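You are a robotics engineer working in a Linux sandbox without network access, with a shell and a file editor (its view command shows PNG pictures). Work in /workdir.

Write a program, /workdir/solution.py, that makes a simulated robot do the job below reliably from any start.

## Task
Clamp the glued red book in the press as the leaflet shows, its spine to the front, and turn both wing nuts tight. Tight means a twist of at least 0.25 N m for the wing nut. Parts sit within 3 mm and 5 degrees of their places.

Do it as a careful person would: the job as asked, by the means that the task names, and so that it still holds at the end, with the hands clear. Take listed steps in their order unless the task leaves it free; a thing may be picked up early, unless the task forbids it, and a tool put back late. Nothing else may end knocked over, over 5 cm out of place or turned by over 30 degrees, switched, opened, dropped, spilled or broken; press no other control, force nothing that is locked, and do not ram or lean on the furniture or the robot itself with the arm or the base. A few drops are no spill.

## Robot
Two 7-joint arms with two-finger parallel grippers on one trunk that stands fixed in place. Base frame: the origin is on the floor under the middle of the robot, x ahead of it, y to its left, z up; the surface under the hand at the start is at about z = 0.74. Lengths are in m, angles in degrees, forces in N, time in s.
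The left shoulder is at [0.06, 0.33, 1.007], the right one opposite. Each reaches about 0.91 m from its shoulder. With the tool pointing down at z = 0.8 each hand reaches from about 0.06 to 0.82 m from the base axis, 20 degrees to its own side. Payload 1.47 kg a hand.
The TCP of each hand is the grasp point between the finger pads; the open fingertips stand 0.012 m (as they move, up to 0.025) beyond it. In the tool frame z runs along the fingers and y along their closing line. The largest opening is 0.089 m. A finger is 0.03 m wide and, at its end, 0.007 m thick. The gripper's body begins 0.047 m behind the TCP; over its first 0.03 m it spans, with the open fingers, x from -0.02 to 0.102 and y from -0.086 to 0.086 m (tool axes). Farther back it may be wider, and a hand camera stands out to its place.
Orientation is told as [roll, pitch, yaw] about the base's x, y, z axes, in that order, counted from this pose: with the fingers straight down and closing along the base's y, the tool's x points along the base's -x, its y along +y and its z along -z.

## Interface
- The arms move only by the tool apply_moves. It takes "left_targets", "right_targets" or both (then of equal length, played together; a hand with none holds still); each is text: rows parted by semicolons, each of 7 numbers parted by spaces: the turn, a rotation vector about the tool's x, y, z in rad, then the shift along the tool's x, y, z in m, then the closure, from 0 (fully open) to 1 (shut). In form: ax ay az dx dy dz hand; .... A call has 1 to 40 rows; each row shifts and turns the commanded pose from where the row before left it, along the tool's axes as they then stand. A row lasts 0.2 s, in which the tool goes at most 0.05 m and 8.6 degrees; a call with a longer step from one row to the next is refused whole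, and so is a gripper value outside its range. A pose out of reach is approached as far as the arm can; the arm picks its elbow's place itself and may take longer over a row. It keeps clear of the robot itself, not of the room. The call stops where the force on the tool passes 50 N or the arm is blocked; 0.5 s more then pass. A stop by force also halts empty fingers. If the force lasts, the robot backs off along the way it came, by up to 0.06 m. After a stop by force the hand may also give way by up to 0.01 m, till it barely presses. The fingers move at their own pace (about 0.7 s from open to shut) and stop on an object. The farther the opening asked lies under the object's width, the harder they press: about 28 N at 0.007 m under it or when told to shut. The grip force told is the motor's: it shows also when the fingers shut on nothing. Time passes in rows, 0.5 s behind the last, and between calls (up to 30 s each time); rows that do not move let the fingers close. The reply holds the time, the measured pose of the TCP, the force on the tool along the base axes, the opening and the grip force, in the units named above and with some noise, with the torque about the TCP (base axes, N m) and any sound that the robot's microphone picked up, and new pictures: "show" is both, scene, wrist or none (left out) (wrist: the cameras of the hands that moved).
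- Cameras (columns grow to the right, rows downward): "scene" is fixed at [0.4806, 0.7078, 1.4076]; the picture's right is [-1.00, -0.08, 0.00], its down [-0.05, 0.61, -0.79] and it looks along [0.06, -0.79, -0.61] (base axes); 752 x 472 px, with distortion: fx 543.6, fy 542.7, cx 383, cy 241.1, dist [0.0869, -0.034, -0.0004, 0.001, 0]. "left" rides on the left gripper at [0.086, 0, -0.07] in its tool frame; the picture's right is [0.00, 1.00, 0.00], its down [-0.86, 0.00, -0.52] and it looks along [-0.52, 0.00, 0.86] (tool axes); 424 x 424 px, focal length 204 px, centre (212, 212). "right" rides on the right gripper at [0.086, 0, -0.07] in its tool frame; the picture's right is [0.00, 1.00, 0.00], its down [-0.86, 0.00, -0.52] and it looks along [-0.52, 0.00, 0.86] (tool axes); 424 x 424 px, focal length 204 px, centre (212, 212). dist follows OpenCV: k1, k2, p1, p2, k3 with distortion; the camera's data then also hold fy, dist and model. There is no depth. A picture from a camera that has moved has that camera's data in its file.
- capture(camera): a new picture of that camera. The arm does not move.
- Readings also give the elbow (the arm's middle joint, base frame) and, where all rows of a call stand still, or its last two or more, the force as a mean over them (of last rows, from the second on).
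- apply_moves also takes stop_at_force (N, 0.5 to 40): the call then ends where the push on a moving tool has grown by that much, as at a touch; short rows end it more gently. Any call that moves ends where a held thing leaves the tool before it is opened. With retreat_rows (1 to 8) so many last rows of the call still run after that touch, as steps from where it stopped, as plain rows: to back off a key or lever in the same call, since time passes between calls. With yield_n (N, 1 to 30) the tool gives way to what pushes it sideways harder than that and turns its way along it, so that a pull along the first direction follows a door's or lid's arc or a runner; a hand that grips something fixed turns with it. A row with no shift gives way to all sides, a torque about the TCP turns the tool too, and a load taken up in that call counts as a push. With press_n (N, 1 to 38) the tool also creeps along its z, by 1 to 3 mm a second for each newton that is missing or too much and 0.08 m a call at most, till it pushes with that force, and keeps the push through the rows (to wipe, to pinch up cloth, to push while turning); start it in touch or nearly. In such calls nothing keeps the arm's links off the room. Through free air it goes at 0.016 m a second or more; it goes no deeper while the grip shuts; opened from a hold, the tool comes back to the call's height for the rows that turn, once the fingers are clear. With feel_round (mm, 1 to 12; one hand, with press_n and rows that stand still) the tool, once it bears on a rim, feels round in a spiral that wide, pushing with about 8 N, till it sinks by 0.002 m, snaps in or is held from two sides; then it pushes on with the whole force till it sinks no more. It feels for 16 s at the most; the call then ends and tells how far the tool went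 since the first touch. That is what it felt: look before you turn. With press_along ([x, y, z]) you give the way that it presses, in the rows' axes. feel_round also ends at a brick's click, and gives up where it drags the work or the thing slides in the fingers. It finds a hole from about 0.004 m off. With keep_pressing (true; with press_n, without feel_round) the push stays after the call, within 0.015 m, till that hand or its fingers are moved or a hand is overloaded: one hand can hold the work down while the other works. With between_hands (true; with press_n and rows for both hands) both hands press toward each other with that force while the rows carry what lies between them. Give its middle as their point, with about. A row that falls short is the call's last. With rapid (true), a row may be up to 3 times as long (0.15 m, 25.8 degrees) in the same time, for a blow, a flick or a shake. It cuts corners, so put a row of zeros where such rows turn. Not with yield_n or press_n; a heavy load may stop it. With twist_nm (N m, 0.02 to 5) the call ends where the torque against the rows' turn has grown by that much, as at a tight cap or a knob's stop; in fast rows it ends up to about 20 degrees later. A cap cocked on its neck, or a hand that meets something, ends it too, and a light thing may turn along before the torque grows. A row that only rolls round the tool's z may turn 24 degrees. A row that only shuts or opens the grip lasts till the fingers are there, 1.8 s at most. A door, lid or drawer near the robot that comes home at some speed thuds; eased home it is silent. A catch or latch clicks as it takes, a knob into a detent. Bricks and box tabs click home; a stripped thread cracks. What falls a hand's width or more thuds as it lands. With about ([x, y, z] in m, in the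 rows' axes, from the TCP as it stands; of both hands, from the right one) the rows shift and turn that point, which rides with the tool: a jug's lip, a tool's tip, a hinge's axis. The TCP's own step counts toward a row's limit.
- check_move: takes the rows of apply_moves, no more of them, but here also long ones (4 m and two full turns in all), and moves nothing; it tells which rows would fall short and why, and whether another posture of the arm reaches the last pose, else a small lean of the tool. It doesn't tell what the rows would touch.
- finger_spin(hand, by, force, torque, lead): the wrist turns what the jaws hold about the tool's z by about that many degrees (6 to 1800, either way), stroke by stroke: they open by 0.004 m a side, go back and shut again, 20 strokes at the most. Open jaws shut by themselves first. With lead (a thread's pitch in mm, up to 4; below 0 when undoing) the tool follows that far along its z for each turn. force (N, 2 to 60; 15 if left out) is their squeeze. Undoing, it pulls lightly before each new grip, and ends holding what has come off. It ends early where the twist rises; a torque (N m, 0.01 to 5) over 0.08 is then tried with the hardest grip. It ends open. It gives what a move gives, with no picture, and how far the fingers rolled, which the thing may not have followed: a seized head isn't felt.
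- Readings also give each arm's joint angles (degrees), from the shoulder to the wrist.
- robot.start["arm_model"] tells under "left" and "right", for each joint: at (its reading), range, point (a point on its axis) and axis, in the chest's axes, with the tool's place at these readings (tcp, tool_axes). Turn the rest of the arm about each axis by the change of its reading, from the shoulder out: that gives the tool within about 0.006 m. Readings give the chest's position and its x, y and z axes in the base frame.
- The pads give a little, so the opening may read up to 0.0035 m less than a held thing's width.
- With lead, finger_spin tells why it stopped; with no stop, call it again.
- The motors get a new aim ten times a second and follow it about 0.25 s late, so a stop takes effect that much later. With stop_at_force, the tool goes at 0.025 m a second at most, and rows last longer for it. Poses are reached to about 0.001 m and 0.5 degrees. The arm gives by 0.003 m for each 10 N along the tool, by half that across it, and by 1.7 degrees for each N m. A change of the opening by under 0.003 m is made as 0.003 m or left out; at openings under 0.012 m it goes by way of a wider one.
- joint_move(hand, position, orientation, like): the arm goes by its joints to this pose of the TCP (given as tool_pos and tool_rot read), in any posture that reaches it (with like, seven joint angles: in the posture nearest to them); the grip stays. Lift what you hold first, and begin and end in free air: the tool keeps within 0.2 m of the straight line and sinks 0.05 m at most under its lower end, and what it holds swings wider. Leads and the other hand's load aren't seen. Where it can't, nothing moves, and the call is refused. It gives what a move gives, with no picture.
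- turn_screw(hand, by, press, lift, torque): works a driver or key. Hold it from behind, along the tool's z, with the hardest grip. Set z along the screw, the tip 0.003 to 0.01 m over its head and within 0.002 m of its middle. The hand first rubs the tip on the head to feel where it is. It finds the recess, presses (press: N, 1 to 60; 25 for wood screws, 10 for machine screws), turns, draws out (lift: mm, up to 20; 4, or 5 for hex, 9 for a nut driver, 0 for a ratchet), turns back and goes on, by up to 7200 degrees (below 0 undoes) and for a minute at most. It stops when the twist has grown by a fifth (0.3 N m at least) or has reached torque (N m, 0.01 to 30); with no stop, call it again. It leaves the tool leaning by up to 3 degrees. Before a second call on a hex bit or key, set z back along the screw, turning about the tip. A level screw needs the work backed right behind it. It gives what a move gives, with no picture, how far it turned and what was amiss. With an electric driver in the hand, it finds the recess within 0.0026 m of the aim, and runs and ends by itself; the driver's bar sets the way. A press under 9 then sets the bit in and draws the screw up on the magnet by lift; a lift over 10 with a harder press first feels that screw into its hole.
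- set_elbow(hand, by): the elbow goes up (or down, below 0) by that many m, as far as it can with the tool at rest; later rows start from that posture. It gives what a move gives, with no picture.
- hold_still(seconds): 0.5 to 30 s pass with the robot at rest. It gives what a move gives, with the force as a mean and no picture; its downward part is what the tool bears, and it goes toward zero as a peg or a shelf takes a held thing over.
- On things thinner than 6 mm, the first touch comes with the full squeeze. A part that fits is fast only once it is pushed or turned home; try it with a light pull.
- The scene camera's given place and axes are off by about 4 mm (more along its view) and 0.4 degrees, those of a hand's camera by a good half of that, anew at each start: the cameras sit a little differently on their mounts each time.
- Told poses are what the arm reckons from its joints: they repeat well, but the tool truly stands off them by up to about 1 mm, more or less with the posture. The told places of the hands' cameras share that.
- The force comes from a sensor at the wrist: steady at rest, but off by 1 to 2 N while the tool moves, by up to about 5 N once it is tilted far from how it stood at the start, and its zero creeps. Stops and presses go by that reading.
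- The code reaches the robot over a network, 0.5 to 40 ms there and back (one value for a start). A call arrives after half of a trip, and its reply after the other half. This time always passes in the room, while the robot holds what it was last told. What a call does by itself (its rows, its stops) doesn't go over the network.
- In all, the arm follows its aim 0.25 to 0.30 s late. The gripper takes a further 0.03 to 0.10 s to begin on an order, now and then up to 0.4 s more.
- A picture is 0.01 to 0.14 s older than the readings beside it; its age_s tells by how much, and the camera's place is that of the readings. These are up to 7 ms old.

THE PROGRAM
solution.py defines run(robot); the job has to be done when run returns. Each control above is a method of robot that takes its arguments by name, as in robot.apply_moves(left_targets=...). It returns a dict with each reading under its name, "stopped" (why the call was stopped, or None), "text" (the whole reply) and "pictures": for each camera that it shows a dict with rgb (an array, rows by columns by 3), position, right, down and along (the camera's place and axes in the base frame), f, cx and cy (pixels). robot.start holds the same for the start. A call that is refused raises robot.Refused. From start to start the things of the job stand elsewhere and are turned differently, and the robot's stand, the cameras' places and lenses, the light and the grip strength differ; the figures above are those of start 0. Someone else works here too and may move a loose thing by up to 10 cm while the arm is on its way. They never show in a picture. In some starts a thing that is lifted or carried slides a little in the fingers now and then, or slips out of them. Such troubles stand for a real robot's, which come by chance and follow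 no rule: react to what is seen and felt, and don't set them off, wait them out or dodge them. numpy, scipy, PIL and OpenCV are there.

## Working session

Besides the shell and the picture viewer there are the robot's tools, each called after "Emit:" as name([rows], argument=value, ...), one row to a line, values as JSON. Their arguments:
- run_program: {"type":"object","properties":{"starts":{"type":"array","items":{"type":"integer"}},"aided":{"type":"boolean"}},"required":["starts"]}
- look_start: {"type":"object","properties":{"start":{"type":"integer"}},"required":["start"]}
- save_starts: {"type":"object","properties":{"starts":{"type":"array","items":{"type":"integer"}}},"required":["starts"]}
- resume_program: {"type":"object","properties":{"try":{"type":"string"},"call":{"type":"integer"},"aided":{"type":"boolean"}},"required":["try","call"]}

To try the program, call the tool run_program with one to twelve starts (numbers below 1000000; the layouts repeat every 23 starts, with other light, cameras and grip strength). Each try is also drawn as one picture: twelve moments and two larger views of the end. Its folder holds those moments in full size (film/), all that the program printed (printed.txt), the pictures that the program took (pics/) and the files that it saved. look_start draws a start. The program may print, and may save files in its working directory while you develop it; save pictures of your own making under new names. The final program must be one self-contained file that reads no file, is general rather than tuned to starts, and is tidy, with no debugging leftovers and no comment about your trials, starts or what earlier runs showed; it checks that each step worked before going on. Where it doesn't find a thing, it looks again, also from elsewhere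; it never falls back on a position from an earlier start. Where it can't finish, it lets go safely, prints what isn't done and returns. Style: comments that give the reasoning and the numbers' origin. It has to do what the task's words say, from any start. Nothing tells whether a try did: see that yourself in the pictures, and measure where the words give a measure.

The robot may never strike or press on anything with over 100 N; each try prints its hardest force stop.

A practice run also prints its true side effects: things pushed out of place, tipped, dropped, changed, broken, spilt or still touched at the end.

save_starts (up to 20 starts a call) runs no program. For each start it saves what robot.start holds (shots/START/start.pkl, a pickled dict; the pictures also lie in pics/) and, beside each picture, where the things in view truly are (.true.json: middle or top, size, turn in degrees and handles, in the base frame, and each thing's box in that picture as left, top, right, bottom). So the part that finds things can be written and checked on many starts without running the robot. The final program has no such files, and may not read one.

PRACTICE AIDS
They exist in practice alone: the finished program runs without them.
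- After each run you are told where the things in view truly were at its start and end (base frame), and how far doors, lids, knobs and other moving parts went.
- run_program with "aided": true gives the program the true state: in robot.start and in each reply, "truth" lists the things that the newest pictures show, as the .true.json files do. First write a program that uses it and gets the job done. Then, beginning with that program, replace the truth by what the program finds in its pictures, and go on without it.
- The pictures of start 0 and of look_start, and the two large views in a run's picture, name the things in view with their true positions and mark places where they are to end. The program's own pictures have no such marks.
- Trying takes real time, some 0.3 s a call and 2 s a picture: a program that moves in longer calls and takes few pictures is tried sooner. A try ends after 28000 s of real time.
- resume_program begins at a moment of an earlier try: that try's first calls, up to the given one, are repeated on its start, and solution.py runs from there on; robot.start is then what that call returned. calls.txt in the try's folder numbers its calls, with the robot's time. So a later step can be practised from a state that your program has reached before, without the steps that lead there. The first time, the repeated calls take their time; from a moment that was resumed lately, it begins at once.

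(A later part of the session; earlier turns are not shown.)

```bash
cd /workdir && cat src/30_vision.py src/40_arm.py
```

```text
# ---------------------------------------------------------------------------- pictures

# Each material's hue (degrees), saturation and lightness, in logarithms against the grey mat.
TINTS = {'beech': ((-66, -41), (0.17, 0.58), (-0.55, 9)),
         'walnut': ((-44, -16), (0.15, 0.68), (-9, 0.12)),
         'red': ((-20, 15), (0.55, 9), (-9, 9)),
         'brass': ((-88, -60), (0.48, 9), (-9, 9)),
         'mat': ((-999, 999), (-9, 0.13), (-0.9, 9))}


class View:
    """A picture of a hand's camera, with the place it was taken from."""

    def __init__(self, picture, hand):
        axes = np.array([picture['right'], picture['down'], picture['along']]).T
        self.told = hand.base @ pose(np.array(picture['position']) * 1000, Rotation.from_matrix(axes).as_matrix())
        self.hand = hand
        self.gripper = Thing('hand', hand_shape(round(hand.width), False), hand.T)
        self.focal = picture['f']
        self.centre = np.array([picture['cx'], picture['cy']]) - 0.5
        self.rgb = cv2.GaussianBlur(picture['rgb'].astype(np.float32), (0, 0), 0.6)
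        self.size = self.rgb.shape[0]
        self.free = cv2.dilate(self.outline([self.gripper]), np.ones((5, 5), np.uint8)) == 0
        # Mat, floor and gripper are all grey, which undoes the camera's exposure and cast.
        log = np.log(self.rgb + 8)
        grey = log[(abs(log[..., 0] - log[..., 2] + 0.11) < 0.22) & (log[..., 1] > 4) & self.free]
        red, green, blue = np.moveaxis(log - (np.median(grey, 0) if len(grey) > 500 else (4.49, 4.57, 4.6)), 2, 0)
        self.colour = np.degrees(np.arctan2(blue - green, red - green)), np.hypot(blue - green, red - green), green
        self.maps = {}

    def likeness(self, stuff):
        """How much each pixel looks like a material, from 0 to 1."""
        if stuff not in self.maps:
            ramps = [np.clip(np.minimum(v - lo, hi - v) / soft + 0.5, 0, 1)
                     for v, (lo, hi), soft in zip(self.colour, TINTS[stuff], (7, 0.1, 0.3))]
            self.maps[stuff] = np.prod(ramps, axis=0).astype(np.float32)
        return self.maps[stuff]

    @property
    def camera(self):
        return self.told @ self.hand.mount

    def project(self, points):
        c = at(inv(self.camera), points)
        return c[:, :2] / np.maximum(c[:, 2:], 1) * self.focal + self.centre

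    def outline(self, things):
        """Mask of the pixels that these things cover."""
        mask = np.zeros((self.size, self.size), np.uint8)
        for thing in things:
            T = inv(self.camera) @ thing.T
            for solid in thing.shape.solids:
                ends = at(T, [e[:2] for e in solid.edges])
                ends = np.vstack([ends, ends[:, ::-1]])
                a, b = ends[ends[:, 0, 2] > 5].transpose(1, 0, 2)
                if len(a):
                    # Edges that pass the camera are cut off just before it.
                    cut = a + (b - a) * np.minimum(1, (a[:, 2:] - 5) / np.maximum(a[:, 2:] - b[:, 2:], 1e-9))
                    px = (cut[:, :2] / cut[:, 2:] * self.focal + self.centre) * 8
                    cv2.fillConvexPoly(mask, cv2.convexHull(px.round().astype(np.int32)), 1, shift=3)
        return mask

    def edges_of(self, thing, others):
        """The points of a thing's edges that should show, and which of them are on its outline."""
        shape, eye = thing.shape, self.camera[:3, 3]
        sight = unit(at(inv(thing.T), eye) - shape.points)
        a, b = (shape.face_a * sight).sum(1), (shape.face_b * sight).sum(1)
        rim = (a > 0) ^ (b > 0)
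        # A crease beside a face seen edge on is too near the next edge to be told from it.
        index = np.flatnonzero(rim | shape.crease & (np.minimum(a, b) > 0.2))
        points = at(thing.T, shape.points[index])
        px = self.project(points).round().astype(int)
        ok = ((px > 5) & (px < self.size - 6)).all(1) & (at(inv(self.camera), points)[:, 2] > 25)
        ok[ok] = self.free[px[ok, 1], px[ok, 0]] | ~self.gripper.hides(points[ok], eye, 1)
        for other in {thing, *others}:
            ok[ok] = ~other.hides(points[ok], eye, -0.2)
        return index[ok], rim[index[ok]]

    def match(self, thing, index, rim, reach):
        """Look across each edge, up to reach pixels, for where it lies in the picture.

        Gives the points, the pixels they are off by, how those change as a point moves, and which were found.
        """
        shape, R = thing.shape, thing.T[:3, :3]
        points = at(thing.T, shape.points[index])
        px = self.project(points)
        slope = np.stack([self.project(points + e * 0.01) - px for e in (X, Y, Z)], axis=2) / 0.01
        along = unit(np.einsum('nij,nj->ni', slope, shape.tangents[index] @ R.T))
        across = along[:, ::-1] * [1, -1]
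        gain = np.einsum('ni,nij->nj', across, slope)
        outward = np.where((gain * ((shape.face_a + shape.face_b)[index] @ R.T)).sum(1) < 0, -1, 1)[:, None]
        across, gain = across * outward, gain * outward

        steps = np.arange(-reach - 2, reach + 2.01, 0.5)
        grid = (px[:, None, None] + steps[:, None, None] * across[:, None, None] +
                np.array([-1, 0, 1])[:, None] * along[:, None, None]).astype(np.float32).reshape(len(px), -1, 2)

        def profile(image):
            return cv2.remap(image, grid, None, cv2.INTER_CUBIC).reshape(len(px), len(steps), 3, -1).mean(2)

        rgb = profile(self.rgb)
        step = np.linalg.norm(rgb[:, 2:] - rgb[:, :-2], axis=2)
        before, here, after = step[:, 2:-4], step[:, 3:-3], step[:, 4:-2]
        contrast = here / (rgb[:, 4:-4].mean(2) + 40)
        score = np.sqrt(contrast) * np.exp(-0.5 * (steps[4:-4] / (0.6 * reach)) ** 2)
        score *= (here > before) & (here >= after) & (contrast > 0.035)
        for stuff in TINTS.keys() & set(shape.stuff[index]):
            # On its outline the thing's own material should end.
            like = profile(self.likeness(stuff))[..., 0]
            chosen = rim & (shape.stuff[index] == stuff)
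            score[chosen] *= np.exp(like[:, :-8] - like[:, 8:])[chosen]
        best = np.arange(len(px)), score.argmax(1)
        bend = np.minimum(before[best] - 2 * here[best] + after[best], -1e-6)
        miss = steps[4:-4][best[1]] + 0.25 * (before[best] - after[best]) / bend
        return points, miss, gain, score[best] > 0


def fit(views, free, others, reaches=(6, 4, 2.5, 2), hands=()):
    """Move things until their edges lie on those in the pictures; gives the share of each thing's that do.

    free tells for each thing how far it may be off: three shifts and three turns in its own axes.
    The mounts of the cameras of the given hands are fitted along with them.
    """
    things = list(free)
    start = [t.T for t in things] + [h.mount for h in hands]
    spread = np.concatenate([*free.values(), *[(2.5, 2.5, 5, 0.25, 0.25, 0.25)] * len(hands)])
    moved = np.zeros(len(spread))
    for reach in reaches:
        rows, misses = [np.zeros((0, len(spread)))], [[]]
        owner, seen = [[]], np.zeros(len(things))
        for view, (i, thing) in itertools.product(views, enumerate(things)):
            index, rim = view.edges_of(thing, [*things, *others])
            seen[i] += len(index)
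            if not len(index):
                continue
            points, miss, gain, found = view.match(thing, index, rim, reach)
            J = np.zeros((len(points), len(spread)))
            movers = [(i, thing.T, 1)] + [(len(things) + k, view.camera, -1) for k, h in enumerate(hands) if h is view.hand]
            for k, T, sign in movers:
                J[:, 6 * k:6 * k + 6] = sign * np.c_[gain @ T[:3, :3], np.radians(np.cross(points - T[:3, 3], gain)) @ T[:3, :3]]
            rows.append(J[found])
            misses.append(miss[found])
            owner.append(np.full(found.sum(), i))
        J, miss, owner = np.vstack(rows), np.concatenate(misses), np.concatenate(owner)
        change = np.zeros(len(spread))
        for _ in range(8):
            # Neighbouring points err alike, so each counts as if it were good to a pixel only.
            weight = 1 / (1 + ((miss - J @ change) / (reach / 5)) ** 2)
            change = np.linalg.solve(J.T @ (J * weight[:, None]) + np.diag(spread ** -2.0),
                                     J.T @ (weight * miss) - moved / spread ** 2)
        moved += change
        poses = [T @ pose_of(m) for T, m in zip(start, moved.reshape(-1, 6))]
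        for thing, T in zip(things, poses):
            thing.T = T
        for hand, T in zip(hands, poses[len(things):]):
            hand.mount = T
    close = abs(miss - J @ change) < 0.9
    return [(close & (owner == i)).sum() / (seen[i] + 4) for i in range(len(things))]


def search(view, shape, rest, xs, ys, others, yaws, count=3):
    """The likeliest poses, best first, of a shape that lies like rest anywhere in xs by ys.

    The picture is mapped onto a level plane through the thing. There a shift of the thing is
    a shift of its outline, so one correlation tries all places of a tile for one yaw.
    """
    cell = 1.25 if shape.radius < 40 else 3.0
    eye, level = view.camera[:3, 3], at(rest, shape.middle)[2]
    half, slide = int((shape.radius * 1.15 + 12) / cell), int(min(50, np.ptp(xs) / 2) / cell)
    stuffs = TINTS.keys() & {s.stuff for s in shape.solids}
    like = np.max([view.likeness(s) for s in stuffs], axis=0) - 0.5 if stuffs else 0 * view.rgb[..., 0]
    open_ = (view.free & (view.outline(others) == 0)).astype(np.float32)
    ticks = np.arange(-half - slide, half + slide + 1) * cell
    found = []
    for x, y in itertools.product(*[np.linspace(*r, 2 * int(np.ceil(np.ptp(r) / 100)) + 1)[1::2] for r in (xs, ys)]):
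        gx, gy = np.meshgrid(x + ticks, y + ticks)
        grid = view.project(np.c_[gx.ravel(), gy.ravel(), np.full(gx.size, level)])
        grid = grid.astype(np.float32).reshape(*gx.shape, 2)
        shown, tint, rgb = (cv2.remap(im, grid, None, cv2.INTER_LINEAR) for im in (open_, like, view.rgb))
        if shown[half:-half, half:-half].mean() < 0.1:
            continue
        # Edges go in by twice their direction, so that it doesn't matter which side is the lighter.
        slope = sum((cv2.Sobel(c, -1, 1, 0) + 1j * cv2.Sobel(c, -1, 0, 1)) ** 2 for c in cv2.split(np.log(rgb + 40)))
        slope = slope / (abs(slope) + 0.25) * cv2.erode(shown, None)
        image = np.dstack([tint * shown, slope.real, slope.imag]).astype(np.float32)

        for yaw in yaws:
            T = pose((x, y, 0), turn(Z, yaw)) @ rest

            def flat(points):
                d = at(T, points) - eye
                return (eye[:2] + d[:, :2] * (level - eye[2]) / d[:, 2:] - (x, y)) / cell + half

            body = np.zeros((2 * half + 1,) * 2, np.uint8)
            for solid in shape.solids:
                cv2.fillConvexPoly(body, cv2.convexHull((flat(solid.corners) * 8).astype(np.int32)), 1, shift=3)
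            border = cv2.dilate(body, None, iterations=4) - body
            sight = at(inv(T), eye) - shape.points
            a, b = (shape.face_a * sight).sum(1) > 0, (shape.face_b * sight).sum(1) > 0
            shows = (a ^ b) | (a & b & shape.crease)
            px = flat(shape.points[shows])
            way = unit(flat(shape.points[shows] + shape.tangents[shows]) - px) @ [1, 1j]
            lines = np.zeros(body.shape, complex)
            np.add.at(lines, tuple(np.clip(px.round().astype(int), 0, 2 * half).T[::-1]), -way ** 2 / len(px))
            template = np.dstack([body / body.sum() - border / border.sum(), lines.real, lines.imag])
            score = cv2.matchTemplate(image, template.astype(np.float32), cv2.TM_CCORR)
            for _ in range(count):
                _, top, _, spot = cv2.minMaxLoc(score)
                found.append((top, shifted(T, (*(np.array(spot) - slide) * cell, 0))))
                cv2.circle(score, spot, int(18 / cell), -1, -1)
    best = []
    for score, T in sorted(found, key=lambda f: -f[0]):
        if all(np.linalg.norm((T - U)[:3, 3]) > 18 for _, U in best):
            best.append((score, T))
    return best[:count]


# ---------------------------------------------------------------------------- an arm

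DOWN = np.diag([-1.0, 1, -1])
# The wrist gets 649 mm from the shoulder. With the elbow quite straight the arm may bend the
# wrong way and stay so, hence a margin.
REACH = 644


class Trouble(Exception):
    """A step did not go as it should."""


def tool_axes(spin, lean=0, toward=0):
    """Fingers down, spun about the vertical, then leant so that they point toward a bearing."""
    return turn(turn(Z, toward) @ Y, -lean) @ turn(Z, spin) @ DOWN


def swing_of(R):
    """The rotation vector that leans the fingers from straight down to where they point."""
    return unit(np.cross(-Z, R[:, 2])) * np.degrees(np.arccos(np.clip(-R[2, 2], -1, 1)))


def between(A, B, step, degrees):
    """Evenly spaced poses from A, left out, to B."""
    move = twist_of(inv(A) @ B)
    n = int(max(np.linalg.norm(move[:3]) / step, np.linalg.norm(move[3:]) / degrees)) + 1
    return [A @ pose_of(move * i / n) for i in range(1, n + 1)]


class Hand:
    def __init__(self, robot, side):
        self.robot, self.side, self.sign = robot, side, 1 if side == 'left' else -1
        self.shoulder = np.array(robot.start['chest position']) * 1000 + (60, self.sign * 330, 0)
        self.mount = np.eye(4)            # where the camera truly sits, from where it is told to
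        self.base = np.eye(4)             # makes this arm's reckoning agree with the other's
        self.load = self.hold = None      # the thing in the fingers, and its pose in the tool frame
        self.read(robot.start)
        self.aim, self.opening = self.T, FULL_OPEN

    def read(self, reply):
        def get(name):
            return np.array(reply[f'{self.side}_{name}'])

        axes = Rotation.from_euler('xyz', get('tool_rot'), degrees=True).as_matrix() @ DOWN
        self.T = self.base @ pose(get('tool_pos') * 1000, axes)
        self.width = float(get('gripper_width')) * 1000
        self.force, self.torque, self.joints = get('force'), get('wrist_torque'), get('joint angles')
        if self.load:
            self.load.T = self.T @ self.hold

    # What the arm can reach

    def azimuth(self, T):
        return bearing(T[:3, 3] - self.shoulder)

    def stretch(self, T):
        """Shoulder to wrist: the wrist lies 247 mm behind the TCP and 76 mm to the side."""
        d = T[:3, 3] - self.shoulder
        along = d @ T[:3, 2]
        return np.hypot(np.sqrt(max(d @ d - along ** 2, 0)) - 76, along - 247)

    def eased(self, T, pivot=None, axis=None, reach=REACH + 1.5):
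        """The pose, leant away from the shoulder just as far as it takes to reach it."""
        if pivot is None:
            pivot = (T @ self.hold if self.load else T)[:3, 3]
        away = np.cross(T[:3, 2], T[:3, 3] - self.shoulder)
        axis = away if axis is None else axis * np.sign(axis @ away)
        for degrees in np.arange(0, 60, 0.25):
            U = turned(T, pivot, axis, degrees)
            if self.stretch(U) <= reach:
                break
        return U

    def wind(self, T, near=180):
        """How far the last joint is wound up at a pose: it has about 20 to 340 degrees."""
        upright = Rotation.from_rotvec(-swing_of(T[:3, :3]), degrees=True).as_matrix() @ T[:3, :3]
        return near + wrap(self.sign * (bearing(-upright[:, 0]) - self.azimuth(T)) - near)

    def line(self, A, B, wound=180):
        """Poses from A to B that spin the way round that the last joint allows."""
        ends = [np.r_[T[:3, 3], swing_of(T[:3, :3]), self.azimuth(T) + self.sign * self.wind(T, near)]
                for T, near in ((A, wound), (B, 180))]
        d = ends[1] - ends[0]
        n = int(max(np.linalg.norm(d[:3]) / 30, (np.linalg.norm(d[3:6]) + abs(d[6])) / 7)) + 1
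        return [self.eased(pose(e[:3], Rotation.from_rotvec(e[3:6], degrees=True).as_matrix() @ tool_axes(e[6])))
                for e in np.linspace(*ends, n + 1)[1:]]

    # Moving

    def rows(self, poses, openings):
        steps = [twist_of(inv(A) @ B) for A, B in zip([self.aim, *poses], poses)]
        return ';'.join(' '.join(f'{v:.6f}' for v in (*np.radians(s[3:]), *s[:3] / 1000, 1 - w / FULL_OPEN))
                        for s, w in zip(steps, openings))

    def play(self, poses, opening=None, **stop):
        """Go through the poses; tells whether the stop asked for came about."""
        self.opening = self.opening if opening is None else min(opening, FULL_OPEN)
        for i in range(0, len(poses), 40):
            part = poses[i:i + 40]
            reply = self.robot.apply_moves(**{f'{self.side}_targets': self.rows(part, [self.opening] * len(part))}, **stop)
            self.read(reply)
            short = np.linalg.norm((self.T - part[-1])[:3, 3]) > 6 or 'out of reach' in reply['text']
            # Rows add to the commanded pose, which a stop sets back to where the tool is.
            self.aim = self.T if reply['stopped'] or short else part[-1]
            if self.load and self.width < self.gripped - 4:
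                name, self.load = self.load.name, None
                raise Trouble(f'the {name} slipped out of the fingers')
            if reply['stopped'] and stop:
                return True
            if reply['stopped'] or short:
                raise Trouble(f'the {self.side} arm did not get where it should')
        return False

    def straight(self, A, B, step=20):
        return [self.eased(T) for T in between(A, B, step, 6)]

    def move(self, T, step=20, **more):
        return self.play(self.straight(self.aim, T, step), **more)

    def feel(self, T, force):
        """Go toward a pose until the hand meets something; tells whether it did."""
        return self.move(T, 2.5, stop_at_force=force)

    def settle(self, T):
        """Go to a pose nearby and take out the half millimetre that the joints' friction leaves."""
        self.move(T, 10)
        for _ in range(3):
            off = (T - self.T)[:3, 3]
            if np.linalg.norm(off) < 0.3:
                break
            self.move(shifted(self.aim, off))

    def grip(self, opening):
        self.play([self.aim], opening)

    def look(self):
        self.read(self.robot.hold_still(seconds=0.5))
        return View(self.robot.capture(camera=self.side)['pictures'][self.side], self)
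```

```bash
cd /workdir && cat src/50_bench.py
```

```text
# ---------------------------------------------------------------------------- knowing the bench

# How far a thing may be off from where it is thought to be, as shifts and turns in its own axes.
RESTING = (8, 8, 0.2, 0.1, 0.1, 8)
IN_LOCATORS = (1.5, 1.5, 0.1, 0.03, 0.03, 0.7)
IN_FINGERS = (0.6, 6, 4, 6, 0.6, 0.6)
# A thing counts as seen where this share of its edges is.
SEEN = 0.55

# The fence may also lie on its face.
FLAT = pose((-16, 0, 4), turn(Y, 90))
# Places of the TCP over the bed's frame for the left hand, with spin, lean and its bearing. The first
# three see the bed from three sides, which tells the camera's mount; the others see the hand's side.
LOOKOUTS = [((-90, 120, 200), 60, 20, -70), ((-70, 0, 200), 160, 35, -15), ((-70, -60, 210), 250, 15, 60),
            ((-170, 290, 200), 180, 25, 0), ((-130, 380, 190), 90, 25, -90)]
MORE_LOOKOUTS = [((-190, 90, 200), 150, 25, -30), ((-40, 300, 210), 170, 30, -10), ((-150, 430, 200), 200, 25, 20)]
# Loose things other than the book are at most 32 mm high; hands and loads travel well above that.
CLUTTER = Shape([box((-400, 400), (-700, 700), (-60, 33))], spacing=200)


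class Bench:
    """Where things are, and how a hand gets about among them."""

    def __init__(self, robot):
        self.robot = robot
        self.left, self.right = self.hands = Hand(robot, 'left'), Hand(robot, 'right')
        self.kit, self.bed = Thing('mat', KIT), Thing('bed', BED)
        self.book, self.board = Thing('book', BOOK), Thing('pressing board', BOARD)
        self.bar, self.fence = Thing('cross bar', BAR), Thing('fence', FENCE)
        self.washers = [Thing('washer', WASHER) for _ in SIDES]
        self.nuts = [Thing('wing nut', NUT) for _ in SIDES]
        self.parts = [self.book, self.board, self.bar, self.fence, *self.nuts, *self.washers]
        self.seats = {}                   # the parts that are in the press, in the bed's frame
        self.out = set(self.hands)        # the hands that are not parked

    def things(self, *but):
        return [t for t in (self.kit, self.bed, *self.parts) if t.T is not None and t not in but]

    def on_bed(self, T):
        return inv(self.bed.T) @ T

    # Getting about

    def clear(self, T, opening, margin, but=(), load=None, more=()):
        """Whether the hand at this pose, and its load, keep a margin from everything else."""
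        bodies = [Thing('hand', hand_shape(round(opening)), T)] + [load] * (load is not None)
        others = [Thing('room', ROOM, self.kit.T), *self.things(*but), *more]
        return not any(body.touches(other, margin) for body in bodies for other in others)

    def travel(self, hand, goal, opening=None):
        """Up, across as low as is safe, and down."""
        for other in self.out - {hand}:
            self.park(other)
        self.out.add(hand)
        wide = hand.width if opening is None else max(hand.width, opening)
        clutter = [Thing('clutter', CLUTTER, self.kit.T)]
        for level in self.kit.place[2] + np.arange(70, 400, 20):
            A, B = (shifted(T, Z * max(0, level - T[2, 3])) for T in (hand.aim, goal))
            across = hand.line(A, B, hand.joints[6] + 180)
            if all(self.clear(T, wide, 12, [hand.load], hand.load and Thing('load', hand.load.shape, T @ hand.hold), clutter)
                   for T in [hand.eased(A), *across]):
                break
        else:
            raise Trouble('there is no free way for the hand')
        hand.play(hand.straight(hand.aim, A))
        hand.play(across + hand.straight(B, goal), opening)

    def park(self, hand):
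        """Aside of the kit and high, where the other arm has the whole bench to itself."""
        out, self.out = self.out - {hand}, set()
        try:
            self.travel(hand, pose(hand.shoulder + (320, hand.sign * 120, -7), tool_axes(hand.sign * 90)))
            self.out = set()
        finally:
            self.out |= out

    def look_from(self, hand, lookout):
        (x, y, z), spin, lean, toward = lookout
        self.travel(hand, pose(at(self.kit.T, (x, hand.sign * y, z)), tool_axes(hand.sign * spin, lean, hand.sign * toward)),
                    FULL_OPEN)
        return hand.look()

    # Finding things

    def survey(self):
        """Find the press, calibrate both cameras on it, and find the parts."""
        self.kit.T = self.guess_press()
        self.park(self.left)
        for hand in (self.right, self.left):
            views = [self.look_from(hand, lookout) for lookout in LOOKOUTS]
            T = self.calibrate(hand, views)
            if self.bed.T is None:
                self.kit.T = self.bed.T = T
            else:
                hand.base = self.kit.T @ inv(T)
                hand.T, hand.aim = hand.base @ hand.T, hand.base @ hand.aim
                for view in views:
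                    view.told, view.gripper.T = hand.base @ view.told, hand.base @ view.gripper.T
            ys = sorted((hand.sign * 480, hand.sign * -60))
            for part, view in itertools.product(self.parts, (views[3], views[4], views[0])):
                if part.T is None:
                    self.spot(part, view, (-280, 110), ys, views)

    def guess_press(self):
        """The bed roughly: in the first pictures, else from higher up. The mat lies on the table at 740."""
        views = [View(self.robot.start['pictures'][hand.side], hand) for hand in self.hands]
        for hand in (*self.hands, None):
            found = [f for view in views
                     for f in search(view, BED, pose((0, 0, 740 + MAT_THICK)), (480, 880), (-300, 300), [], range(-18, 19, 6), 1)]
            score, T = max(found, key=lambda f: f[0], default=(0, None))
            if score > 0.45:
                return T
            if hand:
                hand.play(hand.line(hand.aim, pose((430, hand.sign * 200, 1120), tool_axes(hand.sign * 20, 15)),
                                    hand.joints[6] + 180))
                views = [hand.look()]
        raise Trouble('the press is not in sight')

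    def calibrate(self, hand, views):
        """Fit the camera's mount so that all views agree on one pose of bed and mat; gives that pose."""
        x, y, z = self.kit.place
        guesses = [f for view in views[:3]
                   for f in search(view, BED, pose((0, 0, z)), (x - 100, x + 100), (y - 100, y + 100), [], range(-18, 19, 3), 2)]
        for _, T in sorted(guesses, key=lambda f: -f[0]):
            station, hand.mount = Thing('station', STATION, T), np.eye(4)
            share, = fit(views, {station: (20, 20, 2, 0.05, 0.05, 5)}, self.things(self.kit, self.bed),
                         (12, 8, 5, 3, 2, 2), [hand])
            if share > 0.65:
                return station.T
        raise Trouble(f'the {hand.side} camera does not make out the press')

    def levels(self, part):
        """The tops that a part may rest on: height and extent in the bed's frame."""
        stack = BOARD_TOP if self.board in self.seats else BOOK_TOP if self.book in self.seats else BED_TOP
        tops = [(0, MAT_X, MAT_Y), (-MAT_THICK, (-300, 150), (-520, 520)), (stack, (-60, 70), (-125, 125))]
        return tops + [(STRIP_TOP, (-80, -34), (-335, -205))] * (part.shape is WASHER)

    def spot(self, part, view, xs, ys, views=None):
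        """Search a picture for a part within xs by ys of the bed's frame; tells whether it is there."""
        others = self.things(part)
        yaws = [0] if part.shape is WASHER else np.arange(0, 180, np.clip(600 // part.shape.radius, 5, 15))
        best = 0
        for (level, top_x, top_y), rest in itertools.product(self.levels(part), [np.eye(4)] + [FLAT] * (part is self.fence)):
            low, high = np.maximum([xs[0], ys[0]], [top_x[0], top_y[0]]), np.minimum([xs[1], ys[1]], [top_x[1], top_y[1]])
            if (high - low < 10).any():
                continue
            area = at(self.kit.T, [(x, y, level) for x, y in rectangle(*np.c_[low, high])])
            masks = [t for t in others if t is not self.kit and t.T[2, 3] + t.shape.high[2] > area[0, 2] + 5 and
                     not (t is self.bed and level > STRIP_TOP)]
            for score, T in search(view, part.shape, shifted(rest, Z * area[:, 2].mean()),
                                   *np.c_[area.min(0), area.max(0)][:2], masks, yaws):
                trial = Thing(part.name, part.shape, T)
                if score < 0.3:
                    break
                share, = fit(views or [view], {trial: self.resting(trial)}, others, (9, 6, 4, 2.5, 2))
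                x, y, _ = at(inv(self.kit.T) @ trial.T, part.shape.middle)
                if level < 0 and MAT_X[0] + 3 < x < MAT_X[1] and MAT_Y[0] + 3 < y < MAT_Y[1] - 3:
                    continue
                if share > SEEN and share + score / 4 > best and not any(trial.touches(t, -3) for t in others):
                    best, part.T = share + score / 4, trial.T
        return best > 0

    @staticmethod
    def resting(part):
        """RESTING for a part whichever of its faces is down."""
        return np.abs(np.reshape(RESTING, (2, 3)) @ np.eye(3)[np.argsort(abs(part.T[2, :3]), kind='stable')]).ravel()

    def follow(self, part, view):
        """Refine a part's pose in a picture, or search that for it; tells whether it is seen."""
        last, part.T = part.T, None
        trial = Thing(part.name, part.shape, last)
        if fit([view], {trial: self.resting(trial)}, self.things())[0] > SEEN:
            part.T = trial.T
            return True
        x, y, _ = (inv(self.kit.T) @ last)[:3, 3]
        return self.spot(part, view, (x - 130, x + 130), (y - 130, y + 130))

    def find(self, hand, part):
        """Look for a part all over the bench, from one lookout after another."""
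        part.T = None
        other, = set(self.hands) - {hand}
        for looker, lookout in itertools.product((hand, other), LOOKOUTS[3:] + LOOKOUTS[:2] + MORE_LOOKOUTS):
            if self.spot(part, self.look_from(looker, lookout), (-300, 150), (-520, 520)):
                return
        raise Trouble(f'the {part.name} is nowhere to be seen')

    def watch_press(self, view):
        """Take the bed's pose anew: it has play, and each posture of an arm reckons a little differently."""
        fit([view], {self.bed: IN_LOCATORS}, self.things(self.bed), (4, 2.5, 2))
        for part, seat in self.seats.items():
            part.T = self.bed.T @ seat
```

```bash
cd /workdir && cat dev.py tools.py t3.py x_survey.py; cat explib.py; ls runs
```

```text
"""offline helpers for the final program's vision"""
import tools, pickle, glob, json, os
from solution import *
import solution as S
np.set_printoptions(suppress=True,precision=2,linewidth=170)
MOUNT=pose((86,0,-70),Rotation.from_matrix(np.array([[0,1,0],[-.857,0,-.515],[-.515,0,.857]]).T).as_matrix())
class FH:
    def __init__(s,side,cal=np.zeros(6)): s.side=side; s.mount=pose_of(np.array(cal,float)); s.width=88.8; s.base=np.eye(4)
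def view_of(p,hand,width=88.8):
    if isinstance(p,str): p=tools.pic(p)
    C=Rotation.from_matrix(np.array([p['right'],p['down'],p['along']]).T).as_matrix()
    hand.T=pose(np.array(p['position'])*1e3,C)@inv(MOUNT);hand.width=width
    v=View(p,hand);v.raw=p['rgb'];return v
def true_things(s):
    b=tools.bedxy(s)*1e3;out=[Thing('kit',KIT,pose(b)),Thing('bed',BED,pose(b))]
    for t in tools.truth(s%23):
        c=np.array(t['centre'])*1e3;z=t['foot_top_z'][0]*1e3;n=t['name']
        sh={'fence strip':FENCE,'glued book':BOOK,'pressing board':BOARD,'cross bar':BAR,'washer':WASHER,'wing nut':NUT}.get(n)
        if sh is None: continue
        yaw=t['yaw']+(90 if sh in(FENCE,BOARD,BAR,NUT) else 0);T=pose((c[0],c[1],z),turn(Z,yaw))
        if sh is FENCE and t['foot_top_z'][1]*1e3-z<12: T=pose(c,turn(Z,yaw)@turn(Y,90))@pose((0,0,-16))
        out.append(Thing(n.split()[0 if sh is FENCE else -1],sh,T))
    return out
def overlay(v,things,k=2,crop=None):
    im=cv2.resize(v.raw,None,fx=k,fy=k,interpolation=cv2.INTER_CUBIC);eye=v.camera[:3,3]
    for t in things:
        if t.T is None: continue
        sh=t.shape;P=at(t.T,sh.points);d=unit(at(inv(t.T),eye)-sh.points);a=(sh.face_a*d).sum(1)>0;b=(sh.face_b*d).sum(1)>0
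        ok=((a^b)|(a&b&sh.crease))&(at(inv(v.camera),P)[:,2]>10)
        for o in things:
            if o.T is not None: ok&=~o.hides(P,eye,-.15)
        for u in v.project(P[ok]): cv2.circle(im,tuple(((u+.5)*k-.5).round().astype(int)),1,(0,255,0) if t.name!='hand' else (0,255,255),-1)
    im=im[::-1,::-1]
    return (im[crop[1]*k:crop[3]*k,crop[0]*k:crop[2]*k] if crop else im).copy()
def grid(ims,out,cols):
    while len(ims)%cols: ims.append(ims[0]*0)
    tools.save(out,np.vstack([np.hstack(ims[i:i+cols]) for i in range(0,len(ims),cols)]))
import cv2, numpy as np, pickle, json
def load(s): return pickle.load(open(f'/workdir/shots/{s}/start.pkl','rb'))
def save(path, rgb, k=1):
    im = cv2.resize(rgb,None,fx=k,fy=k,interpolation=cv2.INTER_CUBIC) if k!=1 else rgb
    cv2.imwrite(path, im[...,::-1] if im.ndim==3 else im)
def truth(s):
    seen={}; 
    for c in ['scene','left','right']:
        for t in json.load(open(f'/workdir/shots/{s}/pics/000_{c}.true.json'))['things']:
            seen[(t['name'],tuple(t['centre']))]=t
    return list(seen.values())
def ray(p,uv):
    uv=np.atleast_2d(np.array(uv,float))
    K=np.array([[p['f'],0,p['cx']],[0,p.get('fy',p['f']),p['cy']],[0,0,1]])
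    n=cv2.undistortPoints(uv[:,None,:],K,np.array(p.get('dist',np.zeros(5)),float))[:,0]
    return n[:,:1]*np.array(p['right'])+n[:,1:]*np.array(p['down'])+np.array(p['along'])
def onz(p,uv,z):
    r=ray(p,uv); o=np.array(p['position'])
    return o+r*((z-o[2])/r[:,2:])
def proj(p,X):
    X=np.atleast_2d(X)-np.array(p['position'])
    c=X@np.array([p['right'],p['down'],p['along']]).T
    K=np.array([[p['f'],0,p['cx']],[0,p.get('fy',p['f']),p['cy']],[0,0,1]])
    return cv2.projectPoints(c,np.zeros(3),np.zeros(3),K,np.array(p.get('dist',np.zeros(5)),float))[0][:,0]
def pic(path):
    p=json.load(open(path[:-4]+'.json')); p['rgb']=cv2.imread(path)[...,::-1].copy(); return p
np.set_printoptions(suppress=True,precision=4,linewidth=160)
import glob
def sheet(paths,out,cols=3,k=1,flip=True,crop=None):
    ims=[]
    for f in paths:
        im=cv2.imread(f)
        if crop: im=im[crop[1]:crop[3],crop[0]:crop[2]]
        if flip and 'scene' not in f: im=im[::-1,::-1].copy()
        im=cv2.resize(im,None,fx=k,fy=k,interpolation=cv2.INTER_CUBIC if k>=1 else cv2.INTER_AREA)
        cv2.putText(im,f.split('/')[-1][:-4],(3,14),0,.5,(0,255,255),1)
        ims.append(im)
    H=max(i.shape[0] for i in ims);W=max(i.shape[1] for i in ims)
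    ims=[cv2.copyMakeBorder(i,0,H-i.shape[0],0,W-i.shape[1],0) for i in ims]
    while len(ims)%cols: ims.append(ims[0]*0)
    cv2.imwrite(out,np.vstack([np.hstack(ims[i:i+cols]) for i in range(0,len(ims),cols)]))
def bedxy(s):
    T=truth(s%23)
    for n,d in (('book press bed',(0,0)),('press kit board',(.055,0)),('glued book',(-.04,-.27))):
        for t in T:
            if t['name']==n: return np.array([t['centre'][0]+d[0],t['centre'][1]+d[1],.749])
from dev import *
import time,sys
class FB(Bench):
    def __init__(s,d):
        s.d=d;S.Hand=lambda r,side: FH(side);Bench.__init__(s,None);s.n={}
        for h in s.hands: h.sign=1 if h.side=='left' else -1;h.aim=np.eye(4)
    def guess_press(s): return shifted(true_things(int(s.d.split('start')[1]))[0].T,(20,-10,0))
    def park(s,h): pass
    def look_from(s,h,l):
        s.n[h]=s.n.get(h,0)+1;return view_of(sorted(glob.glob(s.d+f'/pics/*{h.side}.png'))[s.n[h]],h)
for d in sorted(glob.glob(sys.argv[1])):
    t0=time.time();B=FB(d);B.survey();th=true_things(int(d.split('start')[1]));out=''
    for p in B.parts:
        if p.T is None: out+=f' {p.name}:MISSING';continue
        t=min([t for t in th if t.shape is p.shape],key=lambda t:np.linalg.norm(t.place-p.place),default=None)
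        if t is None: out+=' notruth';continue
        e=at(inv(B.kit.T)@p.T,p.shape.middle)-at(inv(th[0].T)@t.T,p.shape.middle);a=wrap(bearing(p.T[:3,1])-bearing(t.T[:3,1]),180)*(p.shape is not WASHER)
        out+=f' {p.name[:2]}:{np.linalg.norm(e):.1f}/{a:.0f}'
    print(d[-7:],out,f'{time.time()-t0:.0f}s')

def run(robot):
    H=L,R=Hand(robot,'left'),Hand(robot,'right')
    V=[View(robot.start['pictures'][h.side],h) for h in H]
    C=sorted([c for v in V for c in search(v,BED,pose((0,0,749)),(540,840),(-250,250),[],range(-12,13,6),1)],key=lambda c:-c[0])
    B=C[0][1][:3,3]
    def go(h,p,spin,lean,toward):
        T=pose(p,tool_axes(h.sign*spin,lean,h.sign*toward))
        h.play(h.line(h.aim,T,h.joints[6]+180));print(h.side,p,spin,h.joints,round(h.wind(h.T)-180))
    go(R,(380,-450,1000),90,0,0)
    for h in H:
        s=h.sign
        for (x,y,z),spin,lean,toward in (((-90,120,200),60,20,-70),((-70,0,200),160,35,-15),((-70,-60,210),250,15,60),((-110,270,200),180,25,0),((-110,330,170),90,25,-90)):
            go(h,B+(x,s*y,z),spin,lean,toward);h.look()
        go(h,(380,s*450,1000),90,0,0)
import numpy as np, re
from scipy.spatial.transform import Rotation as Rot
np.set_printoptions(suppress=True,precision=4,linewidth=160)
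R0=np.diag([-1.,1.,-1.])
def rx(a): return Rot.from_euler('x',a,degrees=True).as_matrix()
def ry(a): return Rot.from_euler('y',a,degrees=True).as_matrix()
def rz(a): return Rot.from_euler('z',a,degrees=True).as_matrix()
def ori(roll=0,pitch=0,yaw=0): return rz(yaw)@ry(pitch)@rx(roll)@R0
def tip(w): return np.sqrt(.055**2-(w/2-.0093)**2)-.030
def G(w): return float(np.clip(1-w/.0888,0,1))
def stretch(h,p,R):
    d=np.array(p)-[.06,.33 if h=='left' else -.33,1.007];a=d@R[:,2]
    return np.hypot(np.sqrt(d@d-a*a)-.076,a-.247)
def ease(h,p,R,lim=.642):
    d=np.array(p)-[.06,.33 if h=='left' else -.33,1.007];ax=np.cross(R[:,2],d);ax/=np.linalg.norm(ax)
    for t in np.arange(0,60,.25):
        Q=Rot.from_rotvec(ax*np.radians(t)).as_matrix()@R
        if stretch(h,p,Q)<=lim: break
    return Q
class Hand:
    def __init__(s,robot,side):
        s.r=robot;s.h=side;s.read(robot.start);s.p,s.R=s.mp.copy(),s.mR.copy();s.g=G(s.w) if s.gf<5 else 1.;s.quiet=False;s.lim=.645
    def read(s,L):
        h=s.h;s.L=L;s.mp=np.array(L[h+'_tool_pos']);s.mR=ori(*L[h+'_tool_rot']);s.w=L[h+'_gripper_width'];s.F=np.array(L[h+'_force']);s.T=np.array(L[h+'_wrist_torque']);s.gf=L[h+'_gripper_force'];s.q=L[h+'_joint angles']
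    def say(s,t=''):
        L=s.L;h=s.h
        ex=[l[:150] for l in L['text'].split('\n') if not re.match(r'(time_s|left_|right_|chest|\w+ joints allow)',l)]
        print(f'{t:8s}',s.mp,L[h+'_tool_rot'],'F',s.F,'T',s.T,'w',s.w,s.gf,'q4,7',s.q[3],s.q[6],*ex)
    def play(s,poses,tag='',**k):
        for i in range(0,len(poses),40):
            P=[(s.p,s.R,s.g)]+poses[i:i+40]
            rows=[' '.join(f'{v:.6f}' for v in [*Rot.from_matrix(a[1].T@b[1]).as_rotvec(),*(a[1].T@(b[0]-a[0])),b[2]]) for a,b in zip(P,P[1:])]
            s.read(s.r.apply_moves(**{s.h+'_targets':';'.join(rows)},**k))
            s.p,s.R,s.g=P[-1]
            if s.L['stopped'] or 'press_n' in k or 'yield_n' in k or 'out of reach' in s.L['text']:
                s.p,s.R=s.mp.copy(),s.mR.copy()
                if s.L['stopped']: break
        if not s.quiet: s.say(tag)
        return s.L['stopped']
    def path(s,way,step=.035,turn=6.,start=None):
        p,R,g=start or (s.p,s.R,s.g);out=[]
        for q,Q,*gg in way:
            q=p if q is None else np.array(q,float);Q=R if Q is None else Q;g=gg[0] if gg else g
            rv=Rot.from_matrix(R.T@Q).as_rotvec()
            n=max(1,int(np.ceil(max(np.linalg.norm(q-p)/step,np.degrees(np.linalg.norm(rv))/turn))))
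            out+=[(p+(q-p)*i/n,R@Rot.from_rotvec(rv*i/n).as_matrix(),g) for i in range(1,n+1)];p,R=q,Q
        return [(p,ease(s.h,p,R,s.lim),g) for p,R,g in out]
    def go(s,p=None,R=None,g=None,step=.035,turn=6.,still=0,tag='go',**k):
        P=s.path([(p,R,s.g if g is None else g)],step,turn);return s.play(P+P[-1:]*still,tag,**k)
    def by(s,d,**k): return s.go(s.p+d,**k)
    def trim(s,p,R=None,tol=.00035):
        q=s.quiet;s.quiet=True;R=s.R if R is None else R
        s.go(p,R)
        for _ in range(4):
            if np.linalg.norm(s.mp-p)<tol: break
            s.go(s.p+(p-s.mp))
        s.quiet=q;s.say('trim')
    def grip(s,g): s.go(g=g,tag='grip')
    def roll(s,deg,dz=0,step=20,**k):
        n=int(np.ceil(abs(deg)/step))
        return s.play([(s.p+s.R[:,2]*dz*i/n,s.R@rz(deg*i/n),s.g) for i in range(1,n+1)],'roll',**k)
    def cap(s,c=None,name=None):
        r=s.r.capture(camera=c or s.h)
        if name: print('   truth',[(t['centre'],t['yaw'],t['tilt'],t['foot_top_z']) for t in r.get('truth',[]) if t['name']==name])
        return r
def leaned(az,lean,spin): return rz(az)@ry(-lean)@rz(spin-az)@R0
def turnto(A,p,az,lean,spin,spin0):
    """spin first upright, then lean"""
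    n=max(1,int(abs(spin-spin0)/40)+1)
    A.play(A.path([(A.p+(np.array(p)-A.p)*i/(n+1),ori(0,0,spin0+(spin-spin0)*i/n)) for i in range(1,n+1)]+[(p,leaned(az,lean,spin))]))
003_start3
004_start3
005_start1
006_start1
007_start1
008_start1
009_start0
010_start1
011_start1
012_start1
013_start1
014_start1
015_start1
016_start1
017_start1
018_start1
019_start1
020_start15
020_start17
020_start5
020_start7
```

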